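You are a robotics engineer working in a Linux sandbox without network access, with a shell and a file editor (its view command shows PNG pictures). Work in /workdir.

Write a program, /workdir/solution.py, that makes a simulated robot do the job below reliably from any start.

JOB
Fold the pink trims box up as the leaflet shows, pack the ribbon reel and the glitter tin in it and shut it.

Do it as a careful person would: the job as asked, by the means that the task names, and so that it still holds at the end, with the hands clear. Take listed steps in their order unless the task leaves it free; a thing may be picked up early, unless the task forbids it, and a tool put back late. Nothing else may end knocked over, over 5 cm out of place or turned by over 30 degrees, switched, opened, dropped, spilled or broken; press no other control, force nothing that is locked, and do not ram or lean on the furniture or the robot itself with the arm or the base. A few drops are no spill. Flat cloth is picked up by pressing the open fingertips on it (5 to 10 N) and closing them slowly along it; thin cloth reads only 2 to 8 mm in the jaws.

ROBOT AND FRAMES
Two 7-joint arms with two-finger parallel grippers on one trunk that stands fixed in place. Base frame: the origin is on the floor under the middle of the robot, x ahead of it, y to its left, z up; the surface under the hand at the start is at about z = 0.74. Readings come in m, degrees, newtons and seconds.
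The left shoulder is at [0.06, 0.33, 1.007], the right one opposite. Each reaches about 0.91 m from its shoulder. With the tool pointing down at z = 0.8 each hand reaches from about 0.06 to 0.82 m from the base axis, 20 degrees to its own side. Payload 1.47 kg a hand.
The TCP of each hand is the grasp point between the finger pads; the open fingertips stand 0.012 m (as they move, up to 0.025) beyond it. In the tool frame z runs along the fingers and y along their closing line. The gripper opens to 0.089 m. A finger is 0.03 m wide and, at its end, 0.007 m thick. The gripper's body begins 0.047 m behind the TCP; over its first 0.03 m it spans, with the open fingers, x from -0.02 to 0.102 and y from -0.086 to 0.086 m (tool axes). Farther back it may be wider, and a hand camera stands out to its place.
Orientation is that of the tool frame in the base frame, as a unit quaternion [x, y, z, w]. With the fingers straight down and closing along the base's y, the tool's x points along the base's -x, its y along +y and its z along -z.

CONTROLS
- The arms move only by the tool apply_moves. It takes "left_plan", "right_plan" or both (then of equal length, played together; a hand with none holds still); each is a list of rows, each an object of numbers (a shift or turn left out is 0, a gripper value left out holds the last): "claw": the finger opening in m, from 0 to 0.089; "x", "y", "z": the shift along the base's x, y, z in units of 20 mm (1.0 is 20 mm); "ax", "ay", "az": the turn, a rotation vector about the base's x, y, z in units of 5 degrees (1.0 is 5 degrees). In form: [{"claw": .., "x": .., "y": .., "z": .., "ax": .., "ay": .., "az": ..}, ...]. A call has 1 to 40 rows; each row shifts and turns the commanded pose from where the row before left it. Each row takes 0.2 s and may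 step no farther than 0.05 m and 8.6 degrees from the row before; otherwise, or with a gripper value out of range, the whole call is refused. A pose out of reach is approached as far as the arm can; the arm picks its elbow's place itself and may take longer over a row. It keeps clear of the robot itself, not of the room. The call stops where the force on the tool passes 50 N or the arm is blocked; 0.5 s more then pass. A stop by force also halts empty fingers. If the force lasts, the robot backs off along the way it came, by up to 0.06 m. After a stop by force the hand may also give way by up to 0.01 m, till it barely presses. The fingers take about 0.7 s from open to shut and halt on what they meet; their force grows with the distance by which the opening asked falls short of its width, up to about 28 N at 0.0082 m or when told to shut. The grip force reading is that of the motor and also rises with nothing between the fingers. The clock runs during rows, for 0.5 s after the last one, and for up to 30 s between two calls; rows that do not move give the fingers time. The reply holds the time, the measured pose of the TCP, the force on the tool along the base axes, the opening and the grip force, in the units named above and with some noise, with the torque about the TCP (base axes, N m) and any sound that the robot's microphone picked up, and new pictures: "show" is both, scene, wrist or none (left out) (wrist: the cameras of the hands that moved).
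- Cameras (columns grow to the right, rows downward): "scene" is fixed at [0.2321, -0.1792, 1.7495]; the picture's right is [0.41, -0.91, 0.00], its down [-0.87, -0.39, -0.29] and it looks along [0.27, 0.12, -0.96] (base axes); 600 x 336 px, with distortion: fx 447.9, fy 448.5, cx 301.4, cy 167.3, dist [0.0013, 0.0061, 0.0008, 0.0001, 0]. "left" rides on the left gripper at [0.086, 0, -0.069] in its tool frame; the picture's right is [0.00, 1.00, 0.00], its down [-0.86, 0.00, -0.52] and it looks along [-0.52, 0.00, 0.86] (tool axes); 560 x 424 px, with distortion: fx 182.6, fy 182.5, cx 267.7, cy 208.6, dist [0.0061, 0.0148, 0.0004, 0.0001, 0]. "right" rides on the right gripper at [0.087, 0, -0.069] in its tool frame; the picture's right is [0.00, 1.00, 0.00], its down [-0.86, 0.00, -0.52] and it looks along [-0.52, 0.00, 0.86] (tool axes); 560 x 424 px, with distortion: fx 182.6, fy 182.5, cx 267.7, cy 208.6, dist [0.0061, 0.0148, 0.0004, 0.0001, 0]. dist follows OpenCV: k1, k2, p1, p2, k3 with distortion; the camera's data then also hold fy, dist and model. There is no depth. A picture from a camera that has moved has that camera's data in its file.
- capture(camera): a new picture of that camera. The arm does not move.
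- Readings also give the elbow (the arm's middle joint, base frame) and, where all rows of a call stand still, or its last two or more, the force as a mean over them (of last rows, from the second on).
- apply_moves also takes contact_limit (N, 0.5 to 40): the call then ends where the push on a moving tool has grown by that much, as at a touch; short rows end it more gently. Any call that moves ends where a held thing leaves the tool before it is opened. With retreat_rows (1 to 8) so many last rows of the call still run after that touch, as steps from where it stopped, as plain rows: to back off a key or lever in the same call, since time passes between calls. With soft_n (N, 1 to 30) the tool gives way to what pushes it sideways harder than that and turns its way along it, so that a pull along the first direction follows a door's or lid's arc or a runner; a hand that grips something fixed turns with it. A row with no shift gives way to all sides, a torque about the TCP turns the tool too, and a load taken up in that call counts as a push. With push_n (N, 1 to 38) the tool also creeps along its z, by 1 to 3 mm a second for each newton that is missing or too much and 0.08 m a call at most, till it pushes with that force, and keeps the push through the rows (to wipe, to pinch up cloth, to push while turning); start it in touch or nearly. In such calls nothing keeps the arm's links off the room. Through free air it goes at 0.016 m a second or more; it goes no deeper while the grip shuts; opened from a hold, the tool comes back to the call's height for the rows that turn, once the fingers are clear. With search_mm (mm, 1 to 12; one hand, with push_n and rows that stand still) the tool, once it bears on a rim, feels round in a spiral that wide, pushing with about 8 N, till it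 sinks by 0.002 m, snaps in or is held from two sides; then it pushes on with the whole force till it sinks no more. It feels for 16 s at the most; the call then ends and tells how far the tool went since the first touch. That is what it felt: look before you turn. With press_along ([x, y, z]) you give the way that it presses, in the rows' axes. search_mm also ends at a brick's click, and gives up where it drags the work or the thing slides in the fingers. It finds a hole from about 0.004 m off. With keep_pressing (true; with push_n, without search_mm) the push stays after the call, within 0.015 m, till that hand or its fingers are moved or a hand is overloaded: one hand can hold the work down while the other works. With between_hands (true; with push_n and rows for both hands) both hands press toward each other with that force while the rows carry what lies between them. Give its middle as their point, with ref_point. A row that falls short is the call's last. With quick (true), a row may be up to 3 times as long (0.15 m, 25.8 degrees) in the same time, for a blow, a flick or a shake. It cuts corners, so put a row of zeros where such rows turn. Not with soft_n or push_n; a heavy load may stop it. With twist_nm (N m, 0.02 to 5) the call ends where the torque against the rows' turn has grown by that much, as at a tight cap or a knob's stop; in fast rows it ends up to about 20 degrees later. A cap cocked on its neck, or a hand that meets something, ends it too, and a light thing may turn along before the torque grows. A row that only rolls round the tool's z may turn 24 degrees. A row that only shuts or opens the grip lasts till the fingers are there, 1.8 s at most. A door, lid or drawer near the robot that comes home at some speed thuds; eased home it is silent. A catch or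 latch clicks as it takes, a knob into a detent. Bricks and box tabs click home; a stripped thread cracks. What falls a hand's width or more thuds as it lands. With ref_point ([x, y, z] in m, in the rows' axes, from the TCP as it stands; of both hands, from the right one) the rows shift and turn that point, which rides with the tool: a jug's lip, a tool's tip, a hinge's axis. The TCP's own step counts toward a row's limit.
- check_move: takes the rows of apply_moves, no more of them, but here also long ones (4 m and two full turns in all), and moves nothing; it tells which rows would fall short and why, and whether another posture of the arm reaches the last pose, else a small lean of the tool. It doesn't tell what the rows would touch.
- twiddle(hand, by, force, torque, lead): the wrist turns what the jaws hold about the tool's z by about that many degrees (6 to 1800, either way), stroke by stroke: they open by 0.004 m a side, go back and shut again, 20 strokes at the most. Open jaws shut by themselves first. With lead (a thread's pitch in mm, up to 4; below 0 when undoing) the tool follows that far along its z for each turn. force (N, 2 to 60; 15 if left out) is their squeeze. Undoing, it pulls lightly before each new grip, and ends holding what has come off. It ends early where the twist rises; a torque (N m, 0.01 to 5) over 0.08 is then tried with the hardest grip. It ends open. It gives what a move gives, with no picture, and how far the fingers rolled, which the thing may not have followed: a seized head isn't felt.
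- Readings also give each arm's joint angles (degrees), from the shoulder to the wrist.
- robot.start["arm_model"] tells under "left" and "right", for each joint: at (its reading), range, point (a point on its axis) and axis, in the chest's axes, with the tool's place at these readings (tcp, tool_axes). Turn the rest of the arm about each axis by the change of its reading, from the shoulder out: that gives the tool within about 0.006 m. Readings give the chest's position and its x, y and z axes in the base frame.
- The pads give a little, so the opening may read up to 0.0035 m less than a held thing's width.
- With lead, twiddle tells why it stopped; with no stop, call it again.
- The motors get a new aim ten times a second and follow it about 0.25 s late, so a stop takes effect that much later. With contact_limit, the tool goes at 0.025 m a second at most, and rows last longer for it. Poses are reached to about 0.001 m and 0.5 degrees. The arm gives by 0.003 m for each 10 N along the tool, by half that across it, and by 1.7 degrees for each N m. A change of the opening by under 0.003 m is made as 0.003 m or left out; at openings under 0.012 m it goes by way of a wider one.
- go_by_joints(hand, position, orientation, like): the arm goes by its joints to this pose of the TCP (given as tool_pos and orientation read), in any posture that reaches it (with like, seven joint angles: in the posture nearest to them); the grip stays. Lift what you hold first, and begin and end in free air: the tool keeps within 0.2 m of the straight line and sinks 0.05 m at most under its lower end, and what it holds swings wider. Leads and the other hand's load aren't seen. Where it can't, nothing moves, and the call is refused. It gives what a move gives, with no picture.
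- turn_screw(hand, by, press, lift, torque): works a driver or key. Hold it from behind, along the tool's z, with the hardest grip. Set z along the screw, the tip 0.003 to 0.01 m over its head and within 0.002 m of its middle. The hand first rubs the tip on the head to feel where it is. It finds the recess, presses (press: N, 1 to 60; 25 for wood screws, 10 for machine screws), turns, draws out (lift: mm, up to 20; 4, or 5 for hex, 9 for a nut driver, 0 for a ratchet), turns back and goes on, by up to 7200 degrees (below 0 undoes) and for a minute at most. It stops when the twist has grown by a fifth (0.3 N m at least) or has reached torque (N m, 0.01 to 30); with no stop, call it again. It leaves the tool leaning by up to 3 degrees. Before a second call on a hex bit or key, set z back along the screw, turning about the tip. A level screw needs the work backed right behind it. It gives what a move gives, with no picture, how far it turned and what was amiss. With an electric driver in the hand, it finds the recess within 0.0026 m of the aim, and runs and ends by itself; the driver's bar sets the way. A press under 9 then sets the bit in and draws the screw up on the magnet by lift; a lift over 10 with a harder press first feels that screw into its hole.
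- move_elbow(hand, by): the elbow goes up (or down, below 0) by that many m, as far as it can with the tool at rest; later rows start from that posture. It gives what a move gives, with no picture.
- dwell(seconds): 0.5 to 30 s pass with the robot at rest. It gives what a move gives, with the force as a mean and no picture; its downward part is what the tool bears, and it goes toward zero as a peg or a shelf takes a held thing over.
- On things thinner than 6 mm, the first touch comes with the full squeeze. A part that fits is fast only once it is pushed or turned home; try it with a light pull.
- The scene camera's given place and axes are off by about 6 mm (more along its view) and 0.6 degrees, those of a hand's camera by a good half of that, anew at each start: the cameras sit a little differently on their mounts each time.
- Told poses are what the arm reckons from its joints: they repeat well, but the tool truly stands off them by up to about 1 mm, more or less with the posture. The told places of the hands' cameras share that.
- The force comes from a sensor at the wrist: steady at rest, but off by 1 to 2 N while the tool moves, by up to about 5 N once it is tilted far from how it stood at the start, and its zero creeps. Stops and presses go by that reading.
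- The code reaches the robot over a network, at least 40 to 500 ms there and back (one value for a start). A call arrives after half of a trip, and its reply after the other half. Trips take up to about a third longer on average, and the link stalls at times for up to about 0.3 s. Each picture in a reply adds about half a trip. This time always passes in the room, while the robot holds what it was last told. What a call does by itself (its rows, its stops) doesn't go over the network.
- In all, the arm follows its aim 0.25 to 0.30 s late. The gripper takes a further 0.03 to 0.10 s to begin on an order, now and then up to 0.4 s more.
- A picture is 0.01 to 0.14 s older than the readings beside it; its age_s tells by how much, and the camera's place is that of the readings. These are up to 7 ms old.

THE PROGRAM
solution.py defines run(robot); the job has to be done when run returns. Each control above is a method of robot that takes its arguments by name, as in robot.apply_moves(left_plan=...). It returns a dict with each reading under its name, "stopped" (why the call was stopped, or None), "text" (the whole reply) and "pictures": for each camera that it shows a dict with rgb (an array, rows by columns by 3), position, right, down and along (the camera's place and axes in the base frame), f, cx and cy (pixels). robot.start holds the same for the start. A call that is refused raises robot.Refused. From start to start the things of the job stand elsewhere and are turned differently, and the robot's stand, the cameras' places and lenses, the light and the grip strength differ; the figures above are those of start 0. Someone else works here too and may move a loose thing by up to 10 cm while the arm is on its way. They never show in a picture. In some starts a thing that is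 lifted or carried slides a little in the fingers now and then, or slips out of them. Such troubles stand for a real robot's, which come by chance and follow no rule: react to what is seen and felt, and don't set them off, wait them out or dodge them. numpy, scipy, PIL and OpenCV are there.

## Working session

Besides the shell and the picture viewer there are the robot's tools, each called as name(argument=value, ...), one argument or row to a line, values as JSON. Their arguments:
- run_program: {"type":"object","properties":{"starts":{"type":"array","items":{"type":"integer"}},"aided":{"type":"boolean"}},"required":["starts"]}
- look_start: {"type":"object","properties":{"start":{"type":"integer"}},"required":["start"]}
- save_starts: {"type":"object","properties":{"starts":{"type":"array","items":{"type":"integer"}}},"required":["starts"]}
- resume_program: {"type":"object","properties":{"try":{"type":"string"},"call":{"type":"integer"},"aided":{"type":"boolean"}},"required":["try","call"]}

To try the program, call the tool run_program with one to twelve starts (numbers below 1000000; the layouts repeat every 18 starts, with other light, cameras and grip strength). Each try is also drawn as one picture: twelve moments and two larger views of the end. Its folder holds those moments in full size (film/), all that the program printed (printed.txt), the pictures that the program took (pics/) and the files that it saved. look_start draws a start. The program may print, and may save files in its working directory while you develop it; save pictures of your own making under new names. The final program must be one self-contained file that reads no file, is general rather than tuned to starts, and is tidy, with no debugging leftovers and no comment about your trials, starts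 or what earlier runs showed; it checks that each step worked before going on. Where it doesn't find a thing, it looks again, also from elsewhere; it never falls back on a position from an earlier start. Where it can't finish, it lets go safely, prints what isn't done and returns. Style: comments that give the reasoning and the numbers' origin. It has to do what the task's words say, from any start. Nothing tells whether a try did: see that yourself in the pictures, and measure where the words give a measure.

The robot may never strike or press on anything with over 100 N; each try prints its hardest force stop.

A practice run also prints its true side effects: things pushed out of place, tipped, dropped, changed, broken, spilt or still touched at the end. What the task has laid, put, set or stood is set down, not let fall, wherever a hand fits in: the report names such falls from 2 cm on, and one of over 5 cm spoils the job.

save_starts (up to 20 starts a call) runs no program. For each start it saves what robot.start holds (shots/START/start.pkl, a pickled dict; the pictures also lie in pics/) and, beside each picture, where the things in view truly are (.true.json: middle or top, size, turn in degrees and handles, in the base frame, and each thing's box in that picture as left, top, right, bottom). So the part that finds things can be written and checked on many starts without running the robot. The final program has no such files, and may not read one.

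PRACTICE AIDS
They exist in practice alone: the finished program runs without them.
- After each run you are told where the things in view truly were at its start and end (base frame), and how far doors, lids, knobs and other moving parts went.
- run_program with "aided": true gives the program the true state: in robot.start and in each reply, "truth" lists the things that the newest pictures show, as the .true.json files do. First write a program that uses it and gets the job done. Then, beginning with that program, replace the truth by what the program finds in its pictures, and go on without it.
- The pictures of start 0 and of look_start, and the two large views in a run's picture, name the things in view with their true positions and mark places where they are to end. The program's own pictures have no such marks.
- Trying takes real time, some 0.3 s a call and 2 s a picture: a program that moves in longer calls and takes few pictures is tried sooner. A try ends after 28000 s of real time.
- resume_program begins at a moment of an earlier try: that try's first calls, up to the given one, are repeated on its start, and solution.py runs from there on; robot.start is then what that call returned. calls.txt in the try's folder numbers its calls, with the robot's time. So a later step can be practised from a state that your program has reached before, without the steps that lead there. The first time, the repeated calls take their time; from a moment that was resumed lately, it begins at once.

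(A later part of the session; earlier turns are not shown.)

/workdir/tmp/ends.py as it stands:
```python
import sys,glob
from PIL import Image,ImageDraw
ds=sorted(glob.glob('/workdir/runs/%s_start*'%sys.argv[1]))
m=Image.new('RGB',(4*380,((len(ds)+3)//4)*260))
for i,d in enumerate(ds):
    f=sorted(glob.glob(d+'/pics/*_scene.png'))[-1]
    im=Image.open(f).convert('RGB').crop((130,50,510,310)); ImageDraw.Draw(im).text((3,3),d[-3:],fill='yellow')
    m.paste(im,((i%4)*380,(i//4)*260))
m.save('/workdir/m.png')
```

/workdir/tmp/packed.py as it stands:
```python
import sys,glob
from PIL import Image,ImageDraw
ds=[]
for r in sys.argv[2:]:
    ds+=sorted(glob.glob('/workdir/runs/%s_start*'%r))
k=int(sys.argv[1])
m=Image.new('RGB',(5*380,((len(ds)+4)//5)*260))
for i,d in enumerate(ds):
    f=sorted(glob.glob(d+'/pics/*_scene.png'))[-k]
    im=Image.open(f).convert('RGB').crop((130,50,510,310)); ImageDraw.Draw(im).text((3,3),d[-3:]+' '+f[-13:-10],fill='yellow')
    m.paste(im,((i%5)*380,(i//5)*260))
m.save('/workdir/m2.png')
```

run_program(
  starts=[540,541,542,543,544,545,546,547,548,549,550,551],
)

```text
start 540: the program ran to its end; ended at 1003 s after 448 calls; force stops 0; side effects: none; picture: runs/115_start540/film.png
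truly, at the start (base frame, m): pink trims box middle [0.537, -0.191, 0.741], turned 168.0 degrees; ribbon reel middle [0.443, 0.145, 0.755], turned -130.0 degrees; pink trims box inside top [0.536, -0.193, 0.743], turned 168.0 degrees; glitter tin middle [0.512, 0.087, 0.754], turned -130.0 degrees; pink trims box left back ear middle [0.631, -0.312, 0.741], turned to 0.0 degrees (shut 90.0, open 0.0); pink trims box back wall middle [0.516, -0.287, 0.741], turned to -0.0 degrees (shut 90.0, open 0.0); pink trims box left lid wing middle [0.6, -0.404, 0.741], turned to 0.0 degrees (shut 90.0, open 0.0); pink trims box lid middle [0.496, -0.378, 0.741], turned to 0.0 degrees (shut 90.0, open 0.0); pink trims box left side middle [0.652, -0.217, 0.741], turned to -0.0 degrees (shut 90.0, open 0.0); ribbon board middle [0.477, 0.116, 0.743], turned -130.0 degrees; pink trims box lid flap middle [0.477, -0.465, 0.741], turned to 0.0 degrees (shut 90.0, open 0.0); pink trims box right back ear middle [0.4, -0.262, 0.741], turned to 0.0 degrees (shut 90.0, open 0.0); pink trims box right lid wing middle [0.391, -0.359, 0.741], turned to 0.0 degrees (shut 90.0, open 0.0); trims box leaflet middle [0.807, -0.179, 0.873], turned -92.0 degrees; pink trims box right side middle [0.421, -0.166, 0.741], turned to -0.0 degrees (shut 90.0, open 0.0); pink trims box left front ear middle [0.673, -0.121, 0.741], turned to -0.0 degrees (shut 90.0, open 0.0)
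truly, at the end (base frame, m): ribbon board middle [0.477, 0.116, 0.743], turned -130.0 degrees
truly, parts that move: pink trims box left back ear turns from 90 (shut) to 0 (open) degrees: 0 at the start, 0 to 160.9 on the way, 89.5 at the end; pink trims box back wall turns from 90 (shut) to 0 (open) degrees: -0 at the start, -0.4 to 90.5 on the way, 87.8 at the end; pink trims box left lid wing turns from 90 (shut) to 0 (open) degrees: 0 at the start, 0 to 172 on the way, 98.4 at the end; pink trims box lid turns from 90 (shut) to 0 (open) degrees: 0 at the start, -0.2 to 94 on the way, 94 at the end; pink trims box left side turns from 90 (shut) to 0 (open) degrees: -0 at the start, -0 to 129.3 on the way, 89.6 at the end; pink trims box lid flap turns from 90 (shut) to 0 (open) degrees: 0 at the start, 0 to 128.2 on the way, 85.8 at the end; pink trims box right back ear turns from 90 (shut) to 0 (open) degrees: 0 at the start, 0 to 159.9 on the way, 89.6 at the end; pink trims box right lid wing turns from 90 (shut) to 0 (open) degrees: 0 at the start, 0 to 172 on the way, 98.3 at the end
The box is folded, packed and shut.

start 541: the program ran to its end; ended at 1010 s after 449 calls; force stops 0; side effects: none; picture: runs/115_start541/film.png
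truly, at the start (base frame, m): pink trims box middle [0.593, -0.159, 0.741], turned 144.0 degrees; ribbon reel middle [0.617, 0.14, 0.755], turned 53.0 degrees; pink trims box inside top [0.592, -0.16, 0.743], turned 144.0 degrees; glitter tin middle [0.545, 0.194, 0.754], turned 53.0 degrees; ribbon board middle [0.581, 0.167, 0.743], turned 53.0 degrees; pink trims box right front ear middle [0.555, -0.011, 0.741], turned to -0.0 degrees (shut 90.0, open 0.0); pink trims box right back ear middle [0.441, -0.169, 0.741], turned to 0.0 degrees (shut 90.0, open 0.0); pink trims box right lid wing middle [0.393, -0.253, 0.741], turned to 0.0 degrees (shut 90.0, open 0.0); pink trims box right side middle [0.498, -0.089, 0.741], turned to -0.0 degrees (shut 90.0, open 0.0); pink trims box back wall middle [0.536, -0.238, 0.741], turned to -0.0 degrees (shut 90.0, open 0.0); pink trims box lid middle [0.481, -0.314, 0.741], turned to -0.0 degrees (shut 90.0, open 0.0); pink trims box lid flap middle [0.429, -0.385, 0.741], turned to 0.0 degrees (shut 90.0, open 0.0); pink trims box wall top middle [0.669, -0.055, 0.741], turned to -0.0 degrees (shut 90.0, open 0.0); pink trims box inner wall middle [0.686, -0.031, 0.741], turned to -0.0 degrees (shut 90.0, open 0.0); pink trims box front wall middle [0.651, -0.079, 0.741], turned to -0.0 degrees (shut 90.0, open 0.0); pink trims box left back ear middle [0.632, -0.307, 0.741], turned to 0.0 degrees (shut 90.0, open 0.0)
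truly, at the end (base frame, m): ribbon board middle [0.581, 0.167, 0.743], turned 53.0 degrees
truly, parts that move: pink trims box right front ear turns from 90 (shut) to 0 (open) degrees: -0 at the start, -0 to 143.5 on the way, 89.6 at the end; pink trims box right back ear turns from 90 (shut) to 0 (open) degrees: 0 at the start, 0 to 161.6 on the way, 90.6 at the end; pink trims box right lid wing turns from 90 (shut) to 0 (open) degrees: 0 at the start, 0 to 172 on the way, 98.1 at the end; pink trims box right side turns from 90 (shut) to 0 (open) degrees: -0 at the start, -0 to 127.8 on the way, 89.6 at the end; pink trims box back wall turns from 90 (shut) to 0 (open) degrees: -0 at the start, -0.3 to 90.5 on the way, 87.8 at the end; pink trims box lid turns from 90 (shut) to 0 (open) degrees: -0 at the start, -0.1 to 93.9 on the way, 93.9 at the end; pink trims box lid flap turns from 90 (shut) to 0 (open) degrees: 0 at the start, 0 to 130 on the way, 86 at the end; pink trims box wall top turns from 90 (shut) to 0 (open) degrees: -0 at the start, -0 to 98.2 on the way, 82.6 at the end
The box is folded, packed and shut.

start 542: the program ran to its end; ended at 1033 s after 435 calls; force stops 0; side effects: none; picture: runs/115_start542/film.png
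truly, at the start (base frame, m): pink trims box middle [0.459, -0.156, 0.741], turned 169.0 degrees; ribbon reel middle [0.476, 0.114, 0.755], turned -115.0 degrees; pink trims box inside top [0.458, -0.157, 0.743], turned 169.0 degrees; glitter tin middle [0.557, 0.076, 0.754], turned -115.0 degrees; ribbon board middle [0.517, 0.095, 0.743], turned -115.0 degrees; pink trims box back wall middle [0.44, -0.252, 0.741], turned to -0.0 degrees (shut 90.0, open 0.0); pink trims box inner wall middle [0.488, -0.001, 0.741], turned to -0.0 degrees (shut 90.0, open 0.0); pink trims box right back ear middle [0.325, -0.229, 0.741], turned to 0.0 degrees (shut 90.0, open 0.0); pink trims box right side middle [0.343, -0.133, 0.741], turned to -0.0 degrees (shut 90.0, open 0.0); pink trims box wall top middle [0.483, -0.03, 0.741], turned to -0.0 degrees (shut 90.0, open 0.0); pink trims box lid middle [0.423, -0.343, 0.741], turned to 0.0 degrees (shut 90.0, open 0.0); pink trims box right front ear middle [0.361, -0.038, 0.741], turned to -0.0 degrees (shut 90.0, open 0.0); pink trims box right lid wing middle [0.317, -0.327, 0.741], turned to 0.0 degrees (shut 90.0, open 0.0); pink trims box left back ear middle [0.556, -0.273, 0.741], turned to 0.0 degrees (shut 90.0, open 0.0); pink trims box front wall middle [0.477, -0.059, 0.741], turned to -0.0 degrees (shut 90.0, open 0.0); pink trims box left side middle [0.575, -0.178, 0.741], turned to -0.0 degrees (shut 90.0, open 0.0)
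truly, at the end (base frame, m): pink trims box middle [0.459, -0.201, 0.741], turned 179.0 degrees; ribbon reel middle [0.424, -0.2, 0.752], turned -117.0 degrees; pink trims box inside top [0.459, -0.203, 0.743], turned 179.0 degrees; glitter tin middle [0.494, -0.199, 0.751], turned -116.0 degrees; pink trims box right back ear middle [0.396, -0.269, 0.768], turned to 89.8 degrees (shut 90.0, open 0.0); ribbon board middle [0.517, 0.095, 0.743], turned -115.0 degrees; pink trims box back wall middle [0.458, -0.274, 0.768], turned to 87.8 degrees (shut 90.0, open 0.0); pink trims box right lid wing middle [0.375, -0.205, 0.773], turned to 98.8 degrees (shut 90.0, open 0.0); pink trims box right side middle [0.367, -0.2, 0.768], turned to 89.6 degrees (shut 90.0, open 0.0)
truly, parts that move: pink trims box back wall turns from 90 (shut) to 0 (open) degrees: -0 at the start, -0.2 to 90.5 on the way, 87.8 at the end; pink trims box inner wall turns from 90 (shut) to 0 (open) degrees: -0 at the start, -0 to 109 on the way, 97.3 at the end; pink trims box right back ear turns from 90 (shut) to 0 (open) degrees: 0 at the start, 0 to 157 on the way, 89.8 at the end; pink trims box right side turns from 90 (shut) to 0 (open) degrees: -0 at the start, -0 to 126.8 on the way, 89.6 at the end; pink trims box wall top turns from 90 (shut) to 0 (open) degrees: -0 at the start, -0 to 97.9 on the way, 81.8 at the end; pink trims box lid turns from 90 (shut) to 0 (open) degrees: 0 at the start, -0.2 to 93.6 on the way, 93.6 at the end; pink trims box right front ear turns from 90 (shut) to 0 (open) degrees: -0 at the start, -0 to 139.1 on the way, 89.6 at the end; pink trims box right lid wing turns from 90 (shut) to 0 (open) degrees: 0 at the start, 0 to 172 on the way, 98.8 at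 the end
The box is folded, packed and shut.

start 543: the program ran to its end; ended at 1020 s after 431 calls; force stops 0; side effects: none; picture: runs/115_start543/film.png
truly, at the start (base frame, m): pink trims box middle [0.529, -0.085, 0.741], turned -147.0 degrees; ribbon reel middle [0.619, 0.218, 0.755], turned 68.0 degrees; pink trims box inside top [0.53, -0.087, 0.743], turned -147.0 degrees; glitter tin middle [0.535, 0.252, 0.754], turned 68.0 degrees; pink trims box right side middle [0.429, -0.149, 0.741], turned to -0.0 degrees (shut 90.0, open 0.0); pink trims box right front ear middle [0.377, -0.067, 0.741], turned to -0.0 degrees (shut 90.0, open 0.0); pink trims box right back ear middle [0.482, -0.231, 0.741], turned to 0.0 degrees (shut 90.0, open 0.0); pink trims box front wall middle [0.476, -0.002, 0.741], turned to -0.0 degrees (shut 90.0, open 0.0); pink trims box back wall middle [0.582, -0.168, 0.741], turned to -0.0 degrees (shut 90.0, open 0.0); pink trims box wall top middle [0.46, 0.023, 0.741], turned to -0.0 degrees (shut 90.0, open 0.0); pink trims box inner wall middle [0.444, 0.048, 0.741], turned to -0.0 degrees (shut 90.0, open 0.0); pink trims box right lid wing middle [0.543, -0.307, 0.741], turned to 0.0 degrees (shut 90.0, open 0.0); pink trims box left side middle [0.628, -0.021, 0.741], turned to -0.0 degrees (shut 90.0, open 0.0); pink trims box lid middle [0.632, -0.246, 0.741], turned to 0.0 degrees (shut 90.0, open 0.0); pink trims box left front ear middle [0.575, 0.061, 0.741], turned to -0.0 degrees (shut 90.0, open 0.0); pink trims box left back ear middle [0.681, -0.104, 0.741], turned to 0.0 degrees (shut 90.0, open 0.0)
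truly, at the end (base frame, m): pink trims box middle [0.527, 0.031, 0.741], turned -160.0 degrees; pink trims box wall top middle [0.504, 0.096, 0.795], turned to 83.0 degrees (shut 90.0, open 0.0); ribbon board middle [0.577, 0.235, 0.743], turned 68.0 degrees; pink trims box front wall middle [0.503, 0.099, 0.768], turned to 89.5 degrees (shut 90.0, open 0.0); pink trims box lid flap middle [0.507, 0.088, 0.768], turned to 85.7 degrees (shut 90.0, open 0.0); pink trims box right side middle [0.441, 0.0, 0.768], turned to 89.6 degrees (shut 90.0, open 0.0); pink trims box lid middle [0.529, 0.024, 0.792], turned to 94.1 degrees (shut 90.0, open 0.0)
truly, parts that move: pink trims box right side turns from 90 (shut) to 0 (open) degrees: -0 at the start, -0 to 128 on the way, 89.6 at the end; pink trims box right front ear turns from 90 (shut) to 0 (open) degrees: -0 at the start, -0 to 137.3 on the way, 89.6 at the end; pink trims box right back ear turns from 90 (shut) to 0 (open) degrees: 0 at the start, 0 to 147.4 on the way, 89.5 at the end; pink trims box front wall turns from 90 (shut) to 0 (open) degrees: -0 at the start, -0 to 89.9 on the way, 89.5 at the end; pink trims box back wall turns from 90 (shut) to 0 (open) degrees: -0 at the start, -1.2 to 90.5 on the way, 87.8 at the end; pink trims box wall top turns from 90 (shut) to 0 (open) degrees: -0 at the start, -0 to 98 on the way, 83 at the end; pink trims box inner wall turns from 90 (shut) to 0 (open) degrees: -0 at the start, -0 to 109.1 on the way, 96.2 at the end; pink trims box right lid wing turns from 90 (shut) to 0 (open) degrees: 0 at the start, 0 to 172 on the way, 98.6 at the end
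The box is folded, packed and shut.

start 544: the program ran to its end; ended at 1098 s after 476 calls; force stops 0; side effects: none; picture: runs/115_start544/film.png
truly, at the start (base frame, m): pink trims box middle [0.577, -0.284, 0.741], turned 177.0 degrees; ribbon reel middle [0.566, 0.013, 0.755], turned 99.0 degrees; pink trims box inside top [0.577, -0.286, 0.743], turned 177.0 degrees; glitter tin middle [0.477, -0.001, 0.754], turned 99.0 degrees; ribbon board middle [0.521, 0.006, 0.743], turned 99.0 degrees; pink trims box right back ear middle [0.455, -0.376, 0.741], turned to 0.0 degrees (shut 90.0, open 0.0); pink trims box right side middle [0.459, -0.278, 0.741], turned to -0.0 degrees (shut 90.0, open 0.0); pink trims box inner wall middle [0.585, -0.127, 0.741], turned to -0.0 degrees (shut 90.0, open 0.0); pink trims box right lid wing middle [0.461, -0.473, 0.741], turned to 0.0 degrees (shut 90.0, open 0.0); pink trims box right front ear middle [0.464, -0.181, 0.741], turned to -0.0 degrees (shut 90.0, open 0.0); pink trims box wall top middle [0.584, -0.156, 0.741], turned to -0.0 degrees (shut 90.0, open 0.0); pink trims box back wall middle [0.573, -0.382, 0.741], turned to -0.0 degrees (shut 90.0, open 0.0); pink trims box front wall middle [0.582, -0.186, 0.741], turned to -0.0 degrees (shut 90.0, open 0.0); pink trims box lid middle [0.568, -0.475, 0.741], turned to 0.0 degrees (shut 90.0, open 0.0); pink trims box lid flap middle [0.564, -0.564, 0.741], turned to 0.0 degrees (shut 90.0, open 0.0); pink trims box left front ear middle [0.7, -0.193, 0.741], turned to -0.0 degrees (shut 90.0, open 0.0)
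truly, at the end (base frame, m): pink trims box middle [0.539, -0.194, 0.741], turned 180.0 degrees
truly, parts that move: pink trims box right back ear turns from 90 (shut) to 0 (open) degrees: 0 at the start, 0 to 163.4 on the way, 91.4 at the end; pink trims box right side turns from 90 (shut) to 0 (open) degrees: -0 at the start, -0 to 127.8 on the way, 89.7 at the end; pink trims box inner wall turns from 90 (shut) to 0 (open) degrees: -0 at the start, -0 to 109.3 on the way, 96.9 at the end; pink trims box right lid wing turns from 90 (shut) to 0 (open) degrees: 0 at the start, -0.1 to 172 on the way, 98.3 at the end; pink trims box right front ear turns from 90 (shut) to 0 (open) degrees: -0 at the start, -0 to 134.7 on the way, 89.6 at the end; pink trims box wall top turns from 90 (shut) to 0 (open) degrees: -0 at the start, -0 to 97.7 on the way, 82.3 at the end; pink trims box back wall turns from 90 (shut) to 0 (open) degrees: -0 at the start, -0.3 to 90.6 on the way, 87.8 at the end; pink trims box front wall turns from 90 (shut) to 0 (open) degrees: -0 at the start, -0 to 89.9 on the way, 89.5 at the end
The box is folded, packed and shut.

start 545: the program ran to its end; ended at 1185 s after 498 calls; force stops 0; side effects: none; picture: runs/115_start545/film.png
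truly, at the start (base frame, m): pink trims box middle [0.46, -0.197, 0.741], turned -34.0 degrees; ribbon reel middle [0.433, 0.257, 0.755], turned -150.0 degrees; pink trims box inside top [0.461, -0.196, 0.743], turned -34.0 degrees; glitter tin middle [0.478, 0.179, 0.754], turned -150.0 degrees; pink trims box left side middle [0.362, -0.131, 0.741], turned to -0.0 degrees (shut 90.0, open 0.0); pink trims box front wall middle [0.405, -0.278, 0.741], turned to -0.0 degrees (shut 90.0, open 0.0); pink trims box back wall middle [0.515, -0.116, 0.741], turned to -0.0 degrees (shut 90.0, open 0.0); pink trims box left front ear middle [0.308, -0.212, 0.741], turned to -0.0 degrees (shut 90.0, open 0.0); pink trims box left back ear middle [0.417, -0.05, 0.741], turned to 0.0 degrees (shut 90.0, open 0.0); pink trims box wall top middle [0.388, -0.303, 0.741], turned to -0.0 degrees (shut 90.0, open 0.0); pink trims box right side middle [0.558, -0.263, 0.741], turned to -0.0 degrees (shut 90.0, open 0.0); pink trims box inner wall middle [0.372, -0.328, 0.741], turned to 0.0 degrees (shut 90.0, open 0.0); ribbon board middle [0.456, 0.218, 0.743], turned -150.0 degrees; pink trims box right front ear middle [0.503, -0.344, 0.741], turned to -0.0 degrees (shut 90.0, open 0.0); pink trims box right back ear middle [0.613, -0.182, 0.741], turned to 0.0 degrees (shut 90.0, open 0.0); pink trims box lid middle [0.567, -0.039, 0.741], turned to 0.0 degrees (shut 90.0, open 0.0)
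truly, at the end (base frame, m): pink trims box middle [0.453, -0.113, 0.741], turned -40.0 degrees; pink trims box inside top [0.454, -0.111, 0.743], turned -40.0 degrees; ribbon board middle [0.456, 0.218, 0.743], turned -150.0 degrees
truly, parts that move: pink trims box left side turns from 90 (shut) to 0 (open) degrees: -0 at the start, -0 to 130.1 on the way, 89.8 at the end; pink trims box front wall turns from 90 (shut) to 0 (open) degrees: -0 at the start, -0 to 89.9 on the way, 89.5 at the end; pink trims box back wall turns from 90 (shut) to 0 (open) degrees: -0 at the start, -0.2 to 90.6 on the way, 87.9 at the end; pink trims box left front ear turns from 90 (shut) to 0 (open) degrees: -0 at the start, -0 to 142.9 on the way, 89.6 at the end; pink trims box left back ear turns from 90 (shut) to 0 (open) degrees: 0 at the start, 0 to 160.6 on the way, 91.4 at the end; pink trims box wall top turns from 90 (shut) to 0 (open) degrees: -0 at the start, -0 to 97.6 on the way, 83.2 at the end; pink trims box right side turns from 90 (shut) to 0 (open) degrees: -0 at the start, -0 to 132.5 on the way, 89.8 at the end; pink trims box inner wall turns from 90 (shut) to 0 (open) degrees: 0 at the start, 0 to 109 on the way, 96 at the end
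The box is folded, packed and shut.

start 546: the program ran to its end; ended at 1104 s after 452 calls; force stops 0; side effects: none; picture: runs/115_start546/film.png
truly, at the start (base frame, m): pink trims box middle [0.525, -0.113, 0.741], turned -157.0 degrees; ribbon reel middle [0.597, 0.185, 0.755], turned 18.0 degrees; pink trims box inside top [0.526, -0.115, 0.743], turned -157.0 degrees; glitter tin middle [0.569, 0.271, 0.754], turned 18.0 degrees; ribbon board middle [0.583, 0.228, 0.743], turned 18.0 degrees; pink trims box inner wall middle [0.464, 0.032, 0.741], turned to -0.0 degrees (shut 90.0, open 0.0); pink trims box wall top middle [0.475, 0.005, 0.741], turned to -0.0 degrees (shut 90.0, open 0.0); pink trims box right front ear middle [0.378, -0.069, 0.741], turned to -0.0 degrees (shut 90.0, open 0.0); pink trims box right side middle [0.416, -0.159, 0.741], turned to -0.0 degrees (shut 90.0, open 0.0); pink trims box left front ear middle [0.596, 0.023, 0.741], turned to -0.0 degrees (shut 90.0, open 0.0); pink trims box front wall middle [0.487, -0.022, 0.741], turned to -0.0 degrees (shut 90.0, open 0.0); pink trims box right back ear middle [0.454, -0.249, 0.741], turned to 0.0 degrees (shut 90.0, open 0.0); pink trims box back wall middle [0.563, -0.204, 0.741], turned to -0.0 degrees (shut 90.0, open 0.0); pink trims box left side middle [0.634, -0.067, 0.741], turned to -0.0 degrees (shut 90.0, open 0.0); pink trims box right lid wing middle [0.501, -0.334, 0.741], turned to 0.0 degrees (shut 90.0, open 0.0); pink trims box lid middle [0.599, -0.289, 0.741], turned to 0.0 degrees (shut 90.0, open 0.0)
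truly, at the end (base frame, m): pink trims box middle [0.525, -0.064, 0.741], turned 179.0 degrees; ribbon board middle [0.583, 0.228, 0.743], turned 18.0 degrees
truly, parts that move: pink trims box inner wall turns from 90 (shut) to 0 (open) degrees: -0 at the start, -0 to 110.1 on the way, 96.9 at the end; pink trims box wall top turns from 90 (shut) to 0 (open) degrees: -0 at the start, -0 to 98.2 on the way, 82.3 at the end; pink trims box right front ear turns from 90 (shut) to 0 (open) degrees: -0 at the start, -0 to 142.1 on the way, 89.6 at the end; pink trims box right side turns from 90 (shut) to 0 (open) degrees: -0 at the start, -0 to 129.2 on the way, 89.7 at the end; pink trims box left front ear turns from 90 (shut) to 0 (open) degrees: -0 at the start, -0 to 137.2 on the way, 89.6 at the end; pink trims box front wall turns from 90 (shut) to 0 (open) degrees: -0 at the start, -0 to 90.2 on the way, 89.5 at the end; pink trims box right back ear turns from 90 (shut) to 0 (open) degrees: 0 at the start, 0 to 160.1 on the way, 89.6 at the end; pink trims box back wall turns from 90 (shut) to 0 (open) degrees: -0 at the start, -0.3 to 90.5 on the way, 87.8 at the end
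The box is folded, packed and shut.

start 547: the program ran to its end; ended at 1070 s after 465 calls; force stops 0; side effects: none; picture: runs/115_start547/film.png
truly, at the start (base frame, m): pink trims box middle [0.526, -0.184, 0.741], turned -178.0 degrees; ribbon reel middle [0.478, 0.13, 0.755], turned 138.0 degrees; pink trims box inside top [0.526, -0.186, 0.743], turned -178.0 degrees; glitter tin middle [0.418, 0.063, 0.754], turned 138.0 degrees; pink trims box right side middle [0.408, -0.188, 0.741], turned to -0.0 degrees (shut 90.0, open 0.0); pink trims box right back ear middle [0.412, -0.286, 0.741], turned to 0.0 degrees (shut 90.0, open 0.0); pink trims box right front ear middle [0.405, -0.091, 0.741], turned to -0.0 degrees (shut 90.0, open 0.0); pink trims box back wall middle [0.53, -0.282, 0.741], turned to -0.0 degrees (shut 90.0, open 0.0); ribbon board middle [0.448, 0.096, 0.743], turned 138.0 degrees; pink trims box front wall middle [0.523, -0.086, 0.741], turned to -0.0 degrees (shut 90.0, open 0.0); pink trims box right lid wing middle [0.426, -0.382, 0.741], turned to 0.0 degrees (shut 90.0, open 0.0); pink trims box wall top middle [0.522, -0.056, 0.741], turned to -0.0 degrees (shut 90.0, open 0.0); pink trims box inner wall middle [0.521, -0.027, 0.741], turned to -0.0 degrees (shut 90.0, open 0.0); pink trims box lid middle [0.533, -0.375, 0.741], turned to 0.0 degrees (shut 90.0, open 0.0); pink trims box left side middle [0.644, -0.18, 0.741], turned to -0.0 degrees (shut 90.0, open 0.0); pink trims box left back ear middle [0.648, -0.277, 0.741], turned to 0.0 degrees (shut 90.0, open 0.0)
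truly, at the end (base frame, m): pink trims box middle [0.462, -0.178, 0.741], turned 179.0 degrees; ribbon reel middle [0.426, -0.177, 0.752], turned 137.0 degrees; pink trims box inside top [0.462, -0.18, 0.743], turned 179.0 degrees; glitter tin middle [0.498, -0.177, 0.751], turned 137.0 degrees; pink trims box right back ear middle [0.399, -0.245, 0.768], turned to 90.6 degrees (shut 90.0, open 0.0); pink trims box back wall middle [0.461, -0.251, 0.768], turned to 87.9 degrees (shut 90.0, open 0.0)
truly, parts that move: pink trims box right side turns from 90 (shut) to 0 (open) degrees: -0 at the start, -0 to 130 on the way, 89.7 at the end; pink trims box right back ear turns from 90 (shut) to 0 (open) degrees: 0 at the start, 0 to 161.1 on the way, 90.6 at the end; pink trims box right front ear turns from 90 (shut) to 0 (open) degrees: -0 at the start, -0 to 133.3 on the way, 89.6 at the end; pink trims box back wall turns from 90 (shut) to 0 (open) degrees: -0 at the start, -0.8 to 90.5 on the way, 87.9 at the end; pink trims box front wall turns from 90 (shut) to 0 (open) degrees: -0 at the start, -0 to 90 on the way, 89.5 at the end; pink trims box right lid wing turns from 90 (shut) to 0 (open) degrees: 0 at the start, 0 to 172 on the way, 98.4 at the end; pink trims box wall top turns from 90 (shut) to 0 (open) degrees: -0 at the start, -0 to 97.5 on the way, 81.2 at the end; pink trims box inner wall turns from 90 (shut) to 0 (open) degrees: -0 at the start, -0 to 109.6 on the way, 97.9 at the end
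The box is folded, packed and shut.

start 548: the program ran to its end; ended at 993 s after 443 calls; force stops 0; side effects: none; picture: runs/115_start548/film.png
truly, at the start (base frame, m): pink trims box middle [0.345, -0.152, 0.741], turned 174.0 degrees; ribbon reel middle [0.325, 0.138, 0.755], turned 4.0 degrees; pink trims box inside top [0.345, -0.153, 0.743], turned 174.0 degrees; glitter tin middle [0.319, 0.228, 0.754], turned 4.0 degrees; pink trims box left side middle [0.463, -0.165, 0.741], turned to -0.0 degrees (shut 90.0, open 0.0); pink trims box left front ear middle [0.473, -0.068, 0.741], turned to -0.0 degrees (shut 90.0, open 0.0); pink trims box front wall middle [0.356, -0.054, 0.741], turned to -0.0 degrees (shut 90.0, open 0.0); ribbon board middle [0.322, 0.183, 0.743], turned 4.0 degrees; pink trims box left back ear middle [0.452, -0.261, 0.741], turned to 0.0 degrees (shut 90.0, open 0.0); pink trims box wall top middle [0.359, -0.024, 0.741], turned to -0.0 degrees (shut 90.0, open 0.0); pink trims box inner wall middle [0.362, 0.005, 0.741], turned to -0.0 degrees (shut 90.0, open 0.0); pink trims box back wall middle [0.334, -0.249, 0.741], turned to -0.0 degrees (shut 90.0, open 0.0); trims box leaflet middle [0.724, -0.167, 0.873], turned -101.0 degrees; pink trims box right side middle [0.228, -0.139, 0.741], turned to -0.0 degrees (shut 90.0, open 0.0); pink trims box right front ear middle [0.238, -0.042, 0.741], turned to -0.0 degrees (shut 90.0, open 0.0); pink trims box left lid wing middle [0.43, -0.357, 0.741], turned to 0.0 degrees (shut 90.0, open 0.0)
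truly, at the end (base frame, m): ribbon board middle [0.322, 0.183, 0.743], turned 4.0 degrees; pink trims box wall top middle [0.445, 0.068, 0.795], turned to 82.9 degrees (shut 90.0, open 0.0); pink trims box front wall middle [0.445, 0.071, 0.768], turned to 89.5 degrees (shut 90.0, open 0.0); pink trims box inner wall middle [0.444, 0.064, 0.769], turned to 96.3 degrees (shut 90.0, open 0.0); pink trims box right side middle [0.353, 0.0, 0.768], turned to 89.7 degrees (shut 90.0, open 0.0); pink trims box lid middle [0.444, -0.007, 0.792], turned to 94.5 degrees (shut 90.0, open 0.0)
truly, parts that move: pink trims box left side turns from 90 (shut) to 0 (open) degrees: -0 at the start, -0 to 130.3 on the way, 89.7 at the end; pink trims box left front ear turns from 90 (shut) to 0 (open) degrees: -0 at the start, -0 to 135.3 on the way, 89.6 at the end; pink trims box front wall turns from 90 (shut) to 0 (open) degrees: -0 at the start, -0 to 90.5 on the way, 89.5 at the end; pink trims box left back ear turns from 90 (shut) to 0 (open) degrees: 0 at the start, 0 to 160.5 on the way, 90.2 at the end; pink trims box wall top turns from 90 (shut) to 0 (open) degrees: -0 at the start, -0 to 98.4 on the way, 82.9 at the end; pink trims box inner wall turns from 90 (shut) to 0 (open) degrees: -0 at the start, -0 to 108.8 on the way, 96.3 at the end; pink trims box back wall turns from 90 (shut) to 0 (open) degrees: -0 at the start, -0.4 to 90.5 on the way, 87.8 at the end; pink trims box right side turns from 90 (shut) to 0 (open) degrees: -0 at the start, -0 to 130.5 on the way, 89.7 at the end
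The box is folded, packed and shut.

start 549: the program ran to its end; ended at 1046 s after 474 calls; force stops 0; side effects: none; picture: runs/115_start549/film.png
truly, at the start (base frame, m): pink trims box middle [0.664, -0.196, 0.741], turned 168.0 degrees; ribbon reel middle [0.541, 0.086, 0.755], turned 130.0 degrees; pink trims box inside top [0.663, -0.198, 0.743], turned 168.0 degrees; glitter tin middle [0.472, 0.028, 0.754], turned 130.0 degrees; ribbon board middle [0.507, 0.057, 0.743], turned 130.0 degrees; pink trims box right back ear middle [0.528, -0.267, 0.741], turned to 0.0 degrees (shut 90.0, open 0.0); pink trims box right lid wing middle [0.518, -0.364, 0.741], turned to 0.0 degrees (shut 90.0, open 0.0); pink trims box right side middle [0.548, -0.171, 0.741], turned to -0.0 degrees (shut 90.0, open 0.0); pink trims box back wall middle [0.643, -0.292, 0.741], turned to -0.0 degrees (shut 90.0, open 0.0); pink trims box right front ear middle [0.569, -0.076, 0.741], turned to -0.0 degrees (shut 90.0, open 0.0); pink trims box lid middle [0.624, -0.383, 0.741], turned to 0.0 degrees (shut 90.0, open 0.0); pink trims box lid flap middle [0.605, -0.47, 0.741], turned to 0.0 degrees (shut 90.0, open 0.0)
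truly, at the end (base frame, m): pink trims box middle [0.564, -0.119, 0.741], turned 180.0 degrees; ribbon board middle [0.507, 0.057, 0.743], turned 130.0 degrees
truly, parts that move: pink trims box right back ear turns from 90 (shut) to 0 (open) degrees: 0 at the start, 0 to 161.2 on the way, 91.1 at the end; pink trims box right lid wing turns from 90 (shut) to 0 (open) degrees: 0 at the start, 0 to 172 on the way, 98.1 at the end; pink trims box right side turns from 90 (shut) to 0 (open) degrees: -0 at the start, -0 to 125.8 on the way, 89.7 at the end; pink trims box back wall turns from 90 (shut) to 0 (open) degrees: -0 at the start, -0.4 to 90.5 on the way, 87.9 at the end; pink trims box right front ear turns from 90 (shut) to 0 (open) degrees: -0 at the start, -0 to 135.7 on the way, 89.6 at the end; pink trims box lid turns from 90 (shut) to 0 (open) degrees: 0 at the start, -0.1 to 94.1 on the way, 94.1 at the end; pink trims box lid flap turns from 90 (shut) to 0 (open) degrees: 0 at the start, 0 to 129.1 on the way, 85.7 at the end; pink trims box wall top turns from 90 (shut) to 0 (open) degrees: -0 at the start, -0 to 98.1 on the way, 82.3 at the end
The box is folded, packed and shut.

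start 550: the program ran to its end; ended at 1138 s after 467 calls; force stops 0; side effects: none; picture: runs/115_start550/film.png
truly, at the start (base frame, m): pink trims box middle [0.507, -0.191, 0.741], turned -161.0 degrees; ribbon reel middle [0.436, 0.077, 0.755], turned -39.0 degrees; pink trims box inside top [0.508, -0.193, 0.743], turned -161.0 degrees; glitter tin middle [0.493, 0.147, 0.754], turned -39.0 degrees; ribbon board middle [0.465, 0.112, 0.743], turned -39.0 degrees; pink trims box inner wall middle [0.455, -0.042, 0.741], turned to -0.0 degrees (shut 90.0, open 0.0); pink trims box right back ear middle [0.427, -0.322, 0.741], turned to 0.0 degrees (shut 90.0, open 0.0); pink trims box right side middle [0.395, -0.23, 0.741], turned to -0.0 degrees (shut 90.0, open 0.0); pink trims box wall top middle [0.465, -0.07, 0.741], turned to -0.0 degrees (shut 90.0, open 0.0); pink trims box back wall middle [0.539, -0.284, 0.741], turned to -0.0 degrees (shut 90.0, open 0.0); pink trims box front wall middle [0.475, -0.098, 0.741], turned to -0.0 degrees (shut 90.0, open 0.0); pink trims box right lid wing middle [0.469, -0.41, 0.741], turned to 0.0 degrees (shut 90.0, open 0.0); pink trims box right front ear middle [0.364, -0.138, 0.741], turned to -0.0 degrees (shut 90.0, open 0.0); pink trims box left front ear middle [0.587, -0.06, 0.741], turned to -0.0 degrees (shut 90.0, open 0.0); pink trims box lid middle [0.569, -0.372, 0.741], turned to 0.0 degrees (shut 90.0, open 0.0); pink trims box left back ear middle [0.65, -0.245, 0.741], turned to 0.0 degrees (shut 90.0, open 0.0)
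truly, at the end (base frame, m): pink trims box middle [0.48, -0.158, 0.741], turned 180.0 degrees; ribbon board middle [0.465, 0.112, 0.743], turned -39.0 degrees
truly, parts that move: pink trims box inner wall turns from 90 (shut) to 0 (open) degrees: -0 at the start, -0 to 108.6 on the way, 96.3 at the end; pink trims box right back ear turns from 90 (shut) to 0 (open) degrees: 0 at the start, 0 to 160 on the way, 89.5 at the end; pink trims box right side turns from 90 (shut) to 0 (open) degrees: -0 at the start, -0 to 129 on the way, 89.7 at the end; pink trims box wall top turns from 90 (shut) to 0 (open) degrees: -0 at the start, -0 to 98.2 on the way, 82.8 at the end; pink trims box back wall turns from 90 (shut) to 0 (open) degrees: -0 at the start, -0.2 to 90.6 on the way, 87.8 at the end; pink trims box front wall turns from 90 (shut) to 0 (open) degrees: -0 at the start, -0 to 90.4 on the way, 89.5 at the end; pink trims box right lid wing turns from 90 (shut) to 0 (open) degrees: 0 at the start, 0 to 172 on the way, 98.7 at the end; pink trims box right front ear turns from 90 (shut) to 0 (open) degrees: -0 at the start, -0 to 135.5 on the way, 89.6 at the end
The box is folded, packed and shut.

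start 551: the program ran to its end; ended at 1080 s after 493 calls; force stops 0; side effects: none; picture: runs/115_start551/film.png
truly, at the start (base frame, m): pink trims box middle [0.605, -0.119, 0.741], turned -169.0 degrees; ribbon reel middle [0.497, 0.221, 0.755], turned -174.0 degrees; pink trims box inside top [0.605, -0.12, 0.743], turned -169.0 degrees; glitter tin middle [0.506, 0.131, 0.754], turned -174.0 degrees; pink trims box lid middle [0.643, -0.306, 0.741], turned to 0.0 degrees (shut 90.0, open 0.0); pink trims box right lid wing middle [0.538, -0.33, 0.741], turned to 0.0 degrees (shut 90.0, open 0.0); pink trims box back wall middle [0.624, -0.215, 0.741], turned to -0.0 degrees (shut 90.0, open 0.0); pink trims box right back ear middle [0.509, -0.238, 0.741], turned to 0.0 degrees (shut 90.0, open 0.0); pink trims box lid flap middle [0.66, -0.393, 0.741], turned to 0.0 degrees (shut 90.0, open 0.0); pink trims box left lid wing middle [0.748, -0.288, 0.741], turned to 0.0 degrees (shut 90.0, open 0.0); pink trims box left back ear middle [0.74, -0.191, 0.741], turned to 0.0 degrees (shut 90.0, open 0.0); pink trims box right side middle [0.489, -0.142, 0.741], turned to -0.0 degrees (shut 90.0, open 0.0); ribbon board middle [0.501, 0.176, 0.743], turned -174.0 degrees; pink trims box left side middle [0.721, -0.095, 0.741], turned to -0.0 degrees (shut 90.0, open 0.0); pink trims box front wall middle [0.586, -0.022, 0.741], turned to -0.0 degrees (shut 90.0, open 0.0); pink trims box right front ear middle [0.47, -0.046, 0.741], turned to -0.0 degrees (shut 90.0, open 0.0)
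truly, at the end (base frame, m): pink trims box middle [0.554, -0.11, 0.741], turned -180.0 degrees; ribbon board middle [0.501, 0.176, 0.743], turned -174.0 degrees
truly, parts that move: pink trims box lid turns from 90 (shut) to 0 (open) degrees: 0 at the start, -0.1 to 94.4 on the way, 94.4 at the end; pink trims box right lid wing turns from 90 (shut) to 0 (open) degrees: 0 at the start, 0 to 172 on the way, 98.2 at the end; pink trims box back wall turns from 90 (shut) to 0 (open) degrees: -0 at the start, -0.3 to 90.5 on the way, 87.9 at the end; pink trims box right back ear turns from 90 (shut) to 0 (open) degrees: 0 at the start, 0 to 160.9 on the way, 90.5 at the end; pink trims box lid flap turns from 90 (shut) to 0 (open) degrees: 0 at the start, 0 to 130.2 on the way, 85.4 at the end; pink trims box left lid wing turns from 90 (shut) to 0 (open) degrees: 0 at the start, 0 to 172 on the way, 98.1 at the end; pink trims box left back ear turns from 90 (shut) to 0 (open) degrees: 0 at the start, 0 to 160.4 on the way, 90.5 at the end; pink trims box right side turns from 90 (shut) to 0 (open) degrees: -0 at the start, -0 to 128.4 on the way, 89.7 at the end
The box is folded, packed and shut.
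```

```bash
cd /workdir; python tmp/ends.py 115; python tmp/packed.py 3 115; cat runs/115_*/printed.txt | sort | uniq -c
```

```text
     12 The box is folded, packed and shut.
```

View /workdir/m.png

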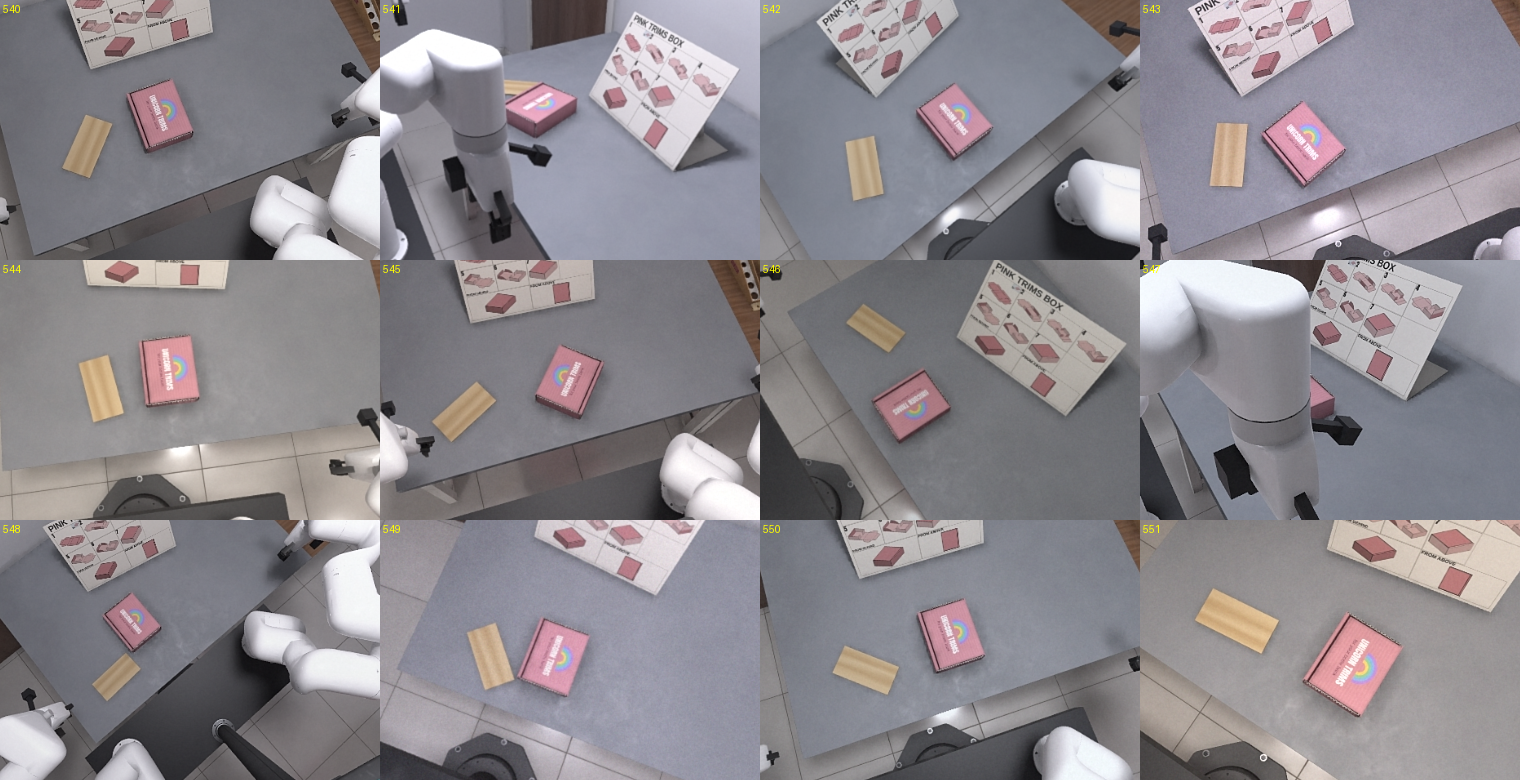

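View /workdir/m2.png

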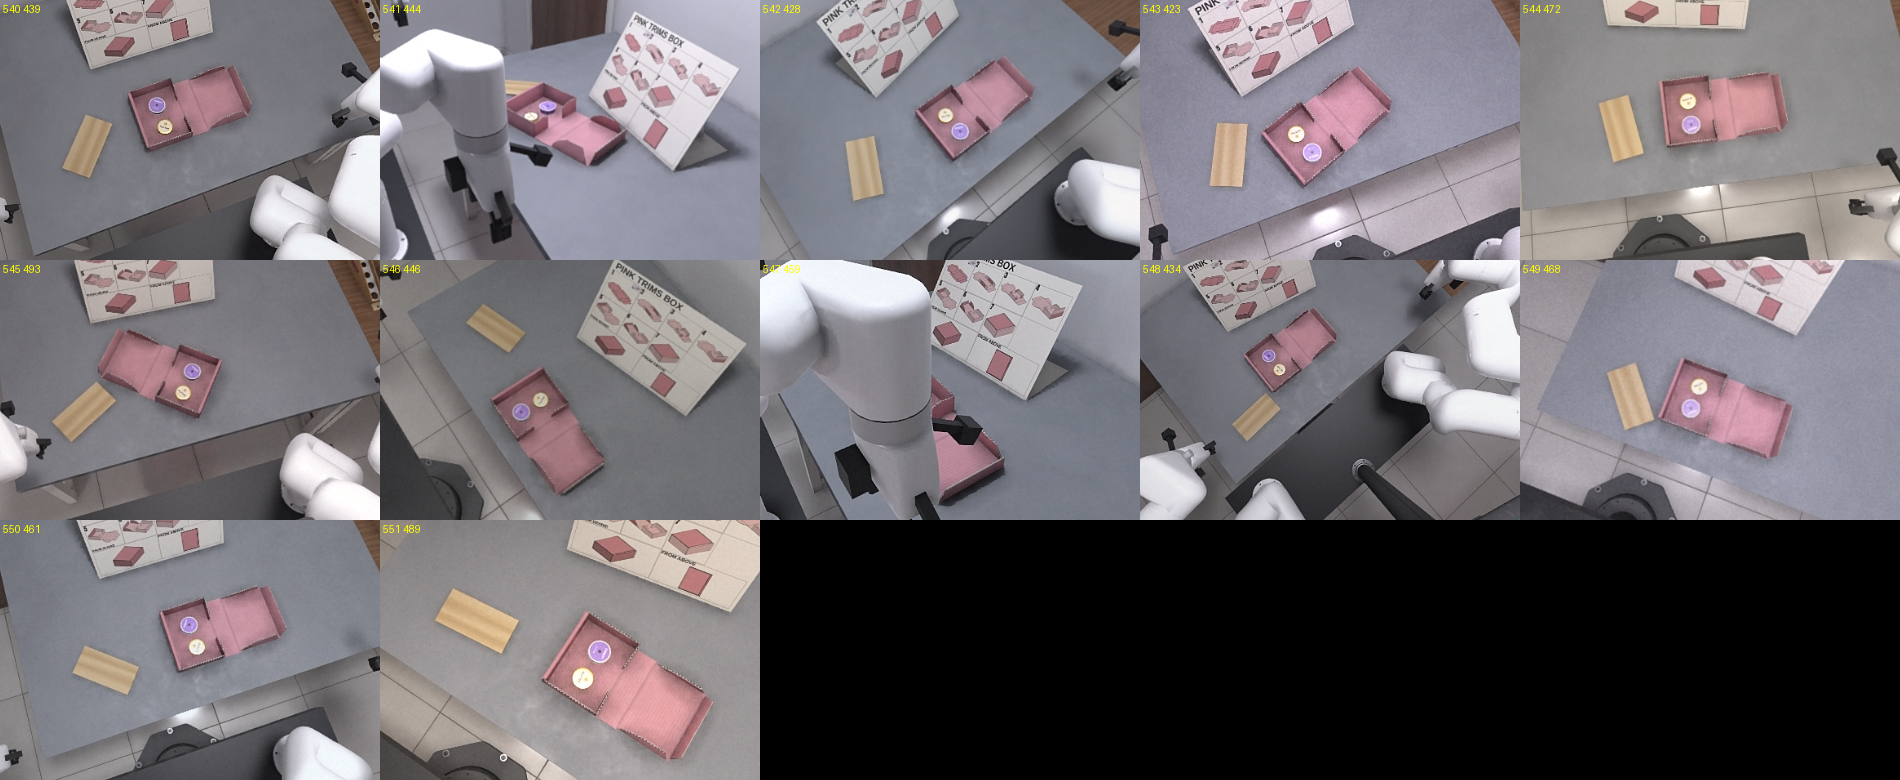

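```bash
cd /workdir; python - <<'E'
import glob,cv2,numpy as np
ims=[]
for s in(547,541):
    f=sorted(glob.glob('runs/115_start%d/pics/*.png'%s)); sc=[i for i,n in enumerate(f) if 'scene' in n]
    row=[]
    for n in(f[sc[-3]+1],f[sc[-1]+1],f[-1]):
        im=cv2.imread(n); cv2.putText(im,'%d %s'%(s,n.split('/')[-1]),(5,20),0,0.6,(0,255,255),2); row.append(im)
    ims.append(np.hstack(row))
cv2.imwrite('m.png',np.vstack(ims))
E
for d in runs/115_*; do echo -n "$(ls $d/pics/*scene.png | wc -l) "; done
```

```text
21 21 20 20 23 23 21 21 21 23 22 24 
```

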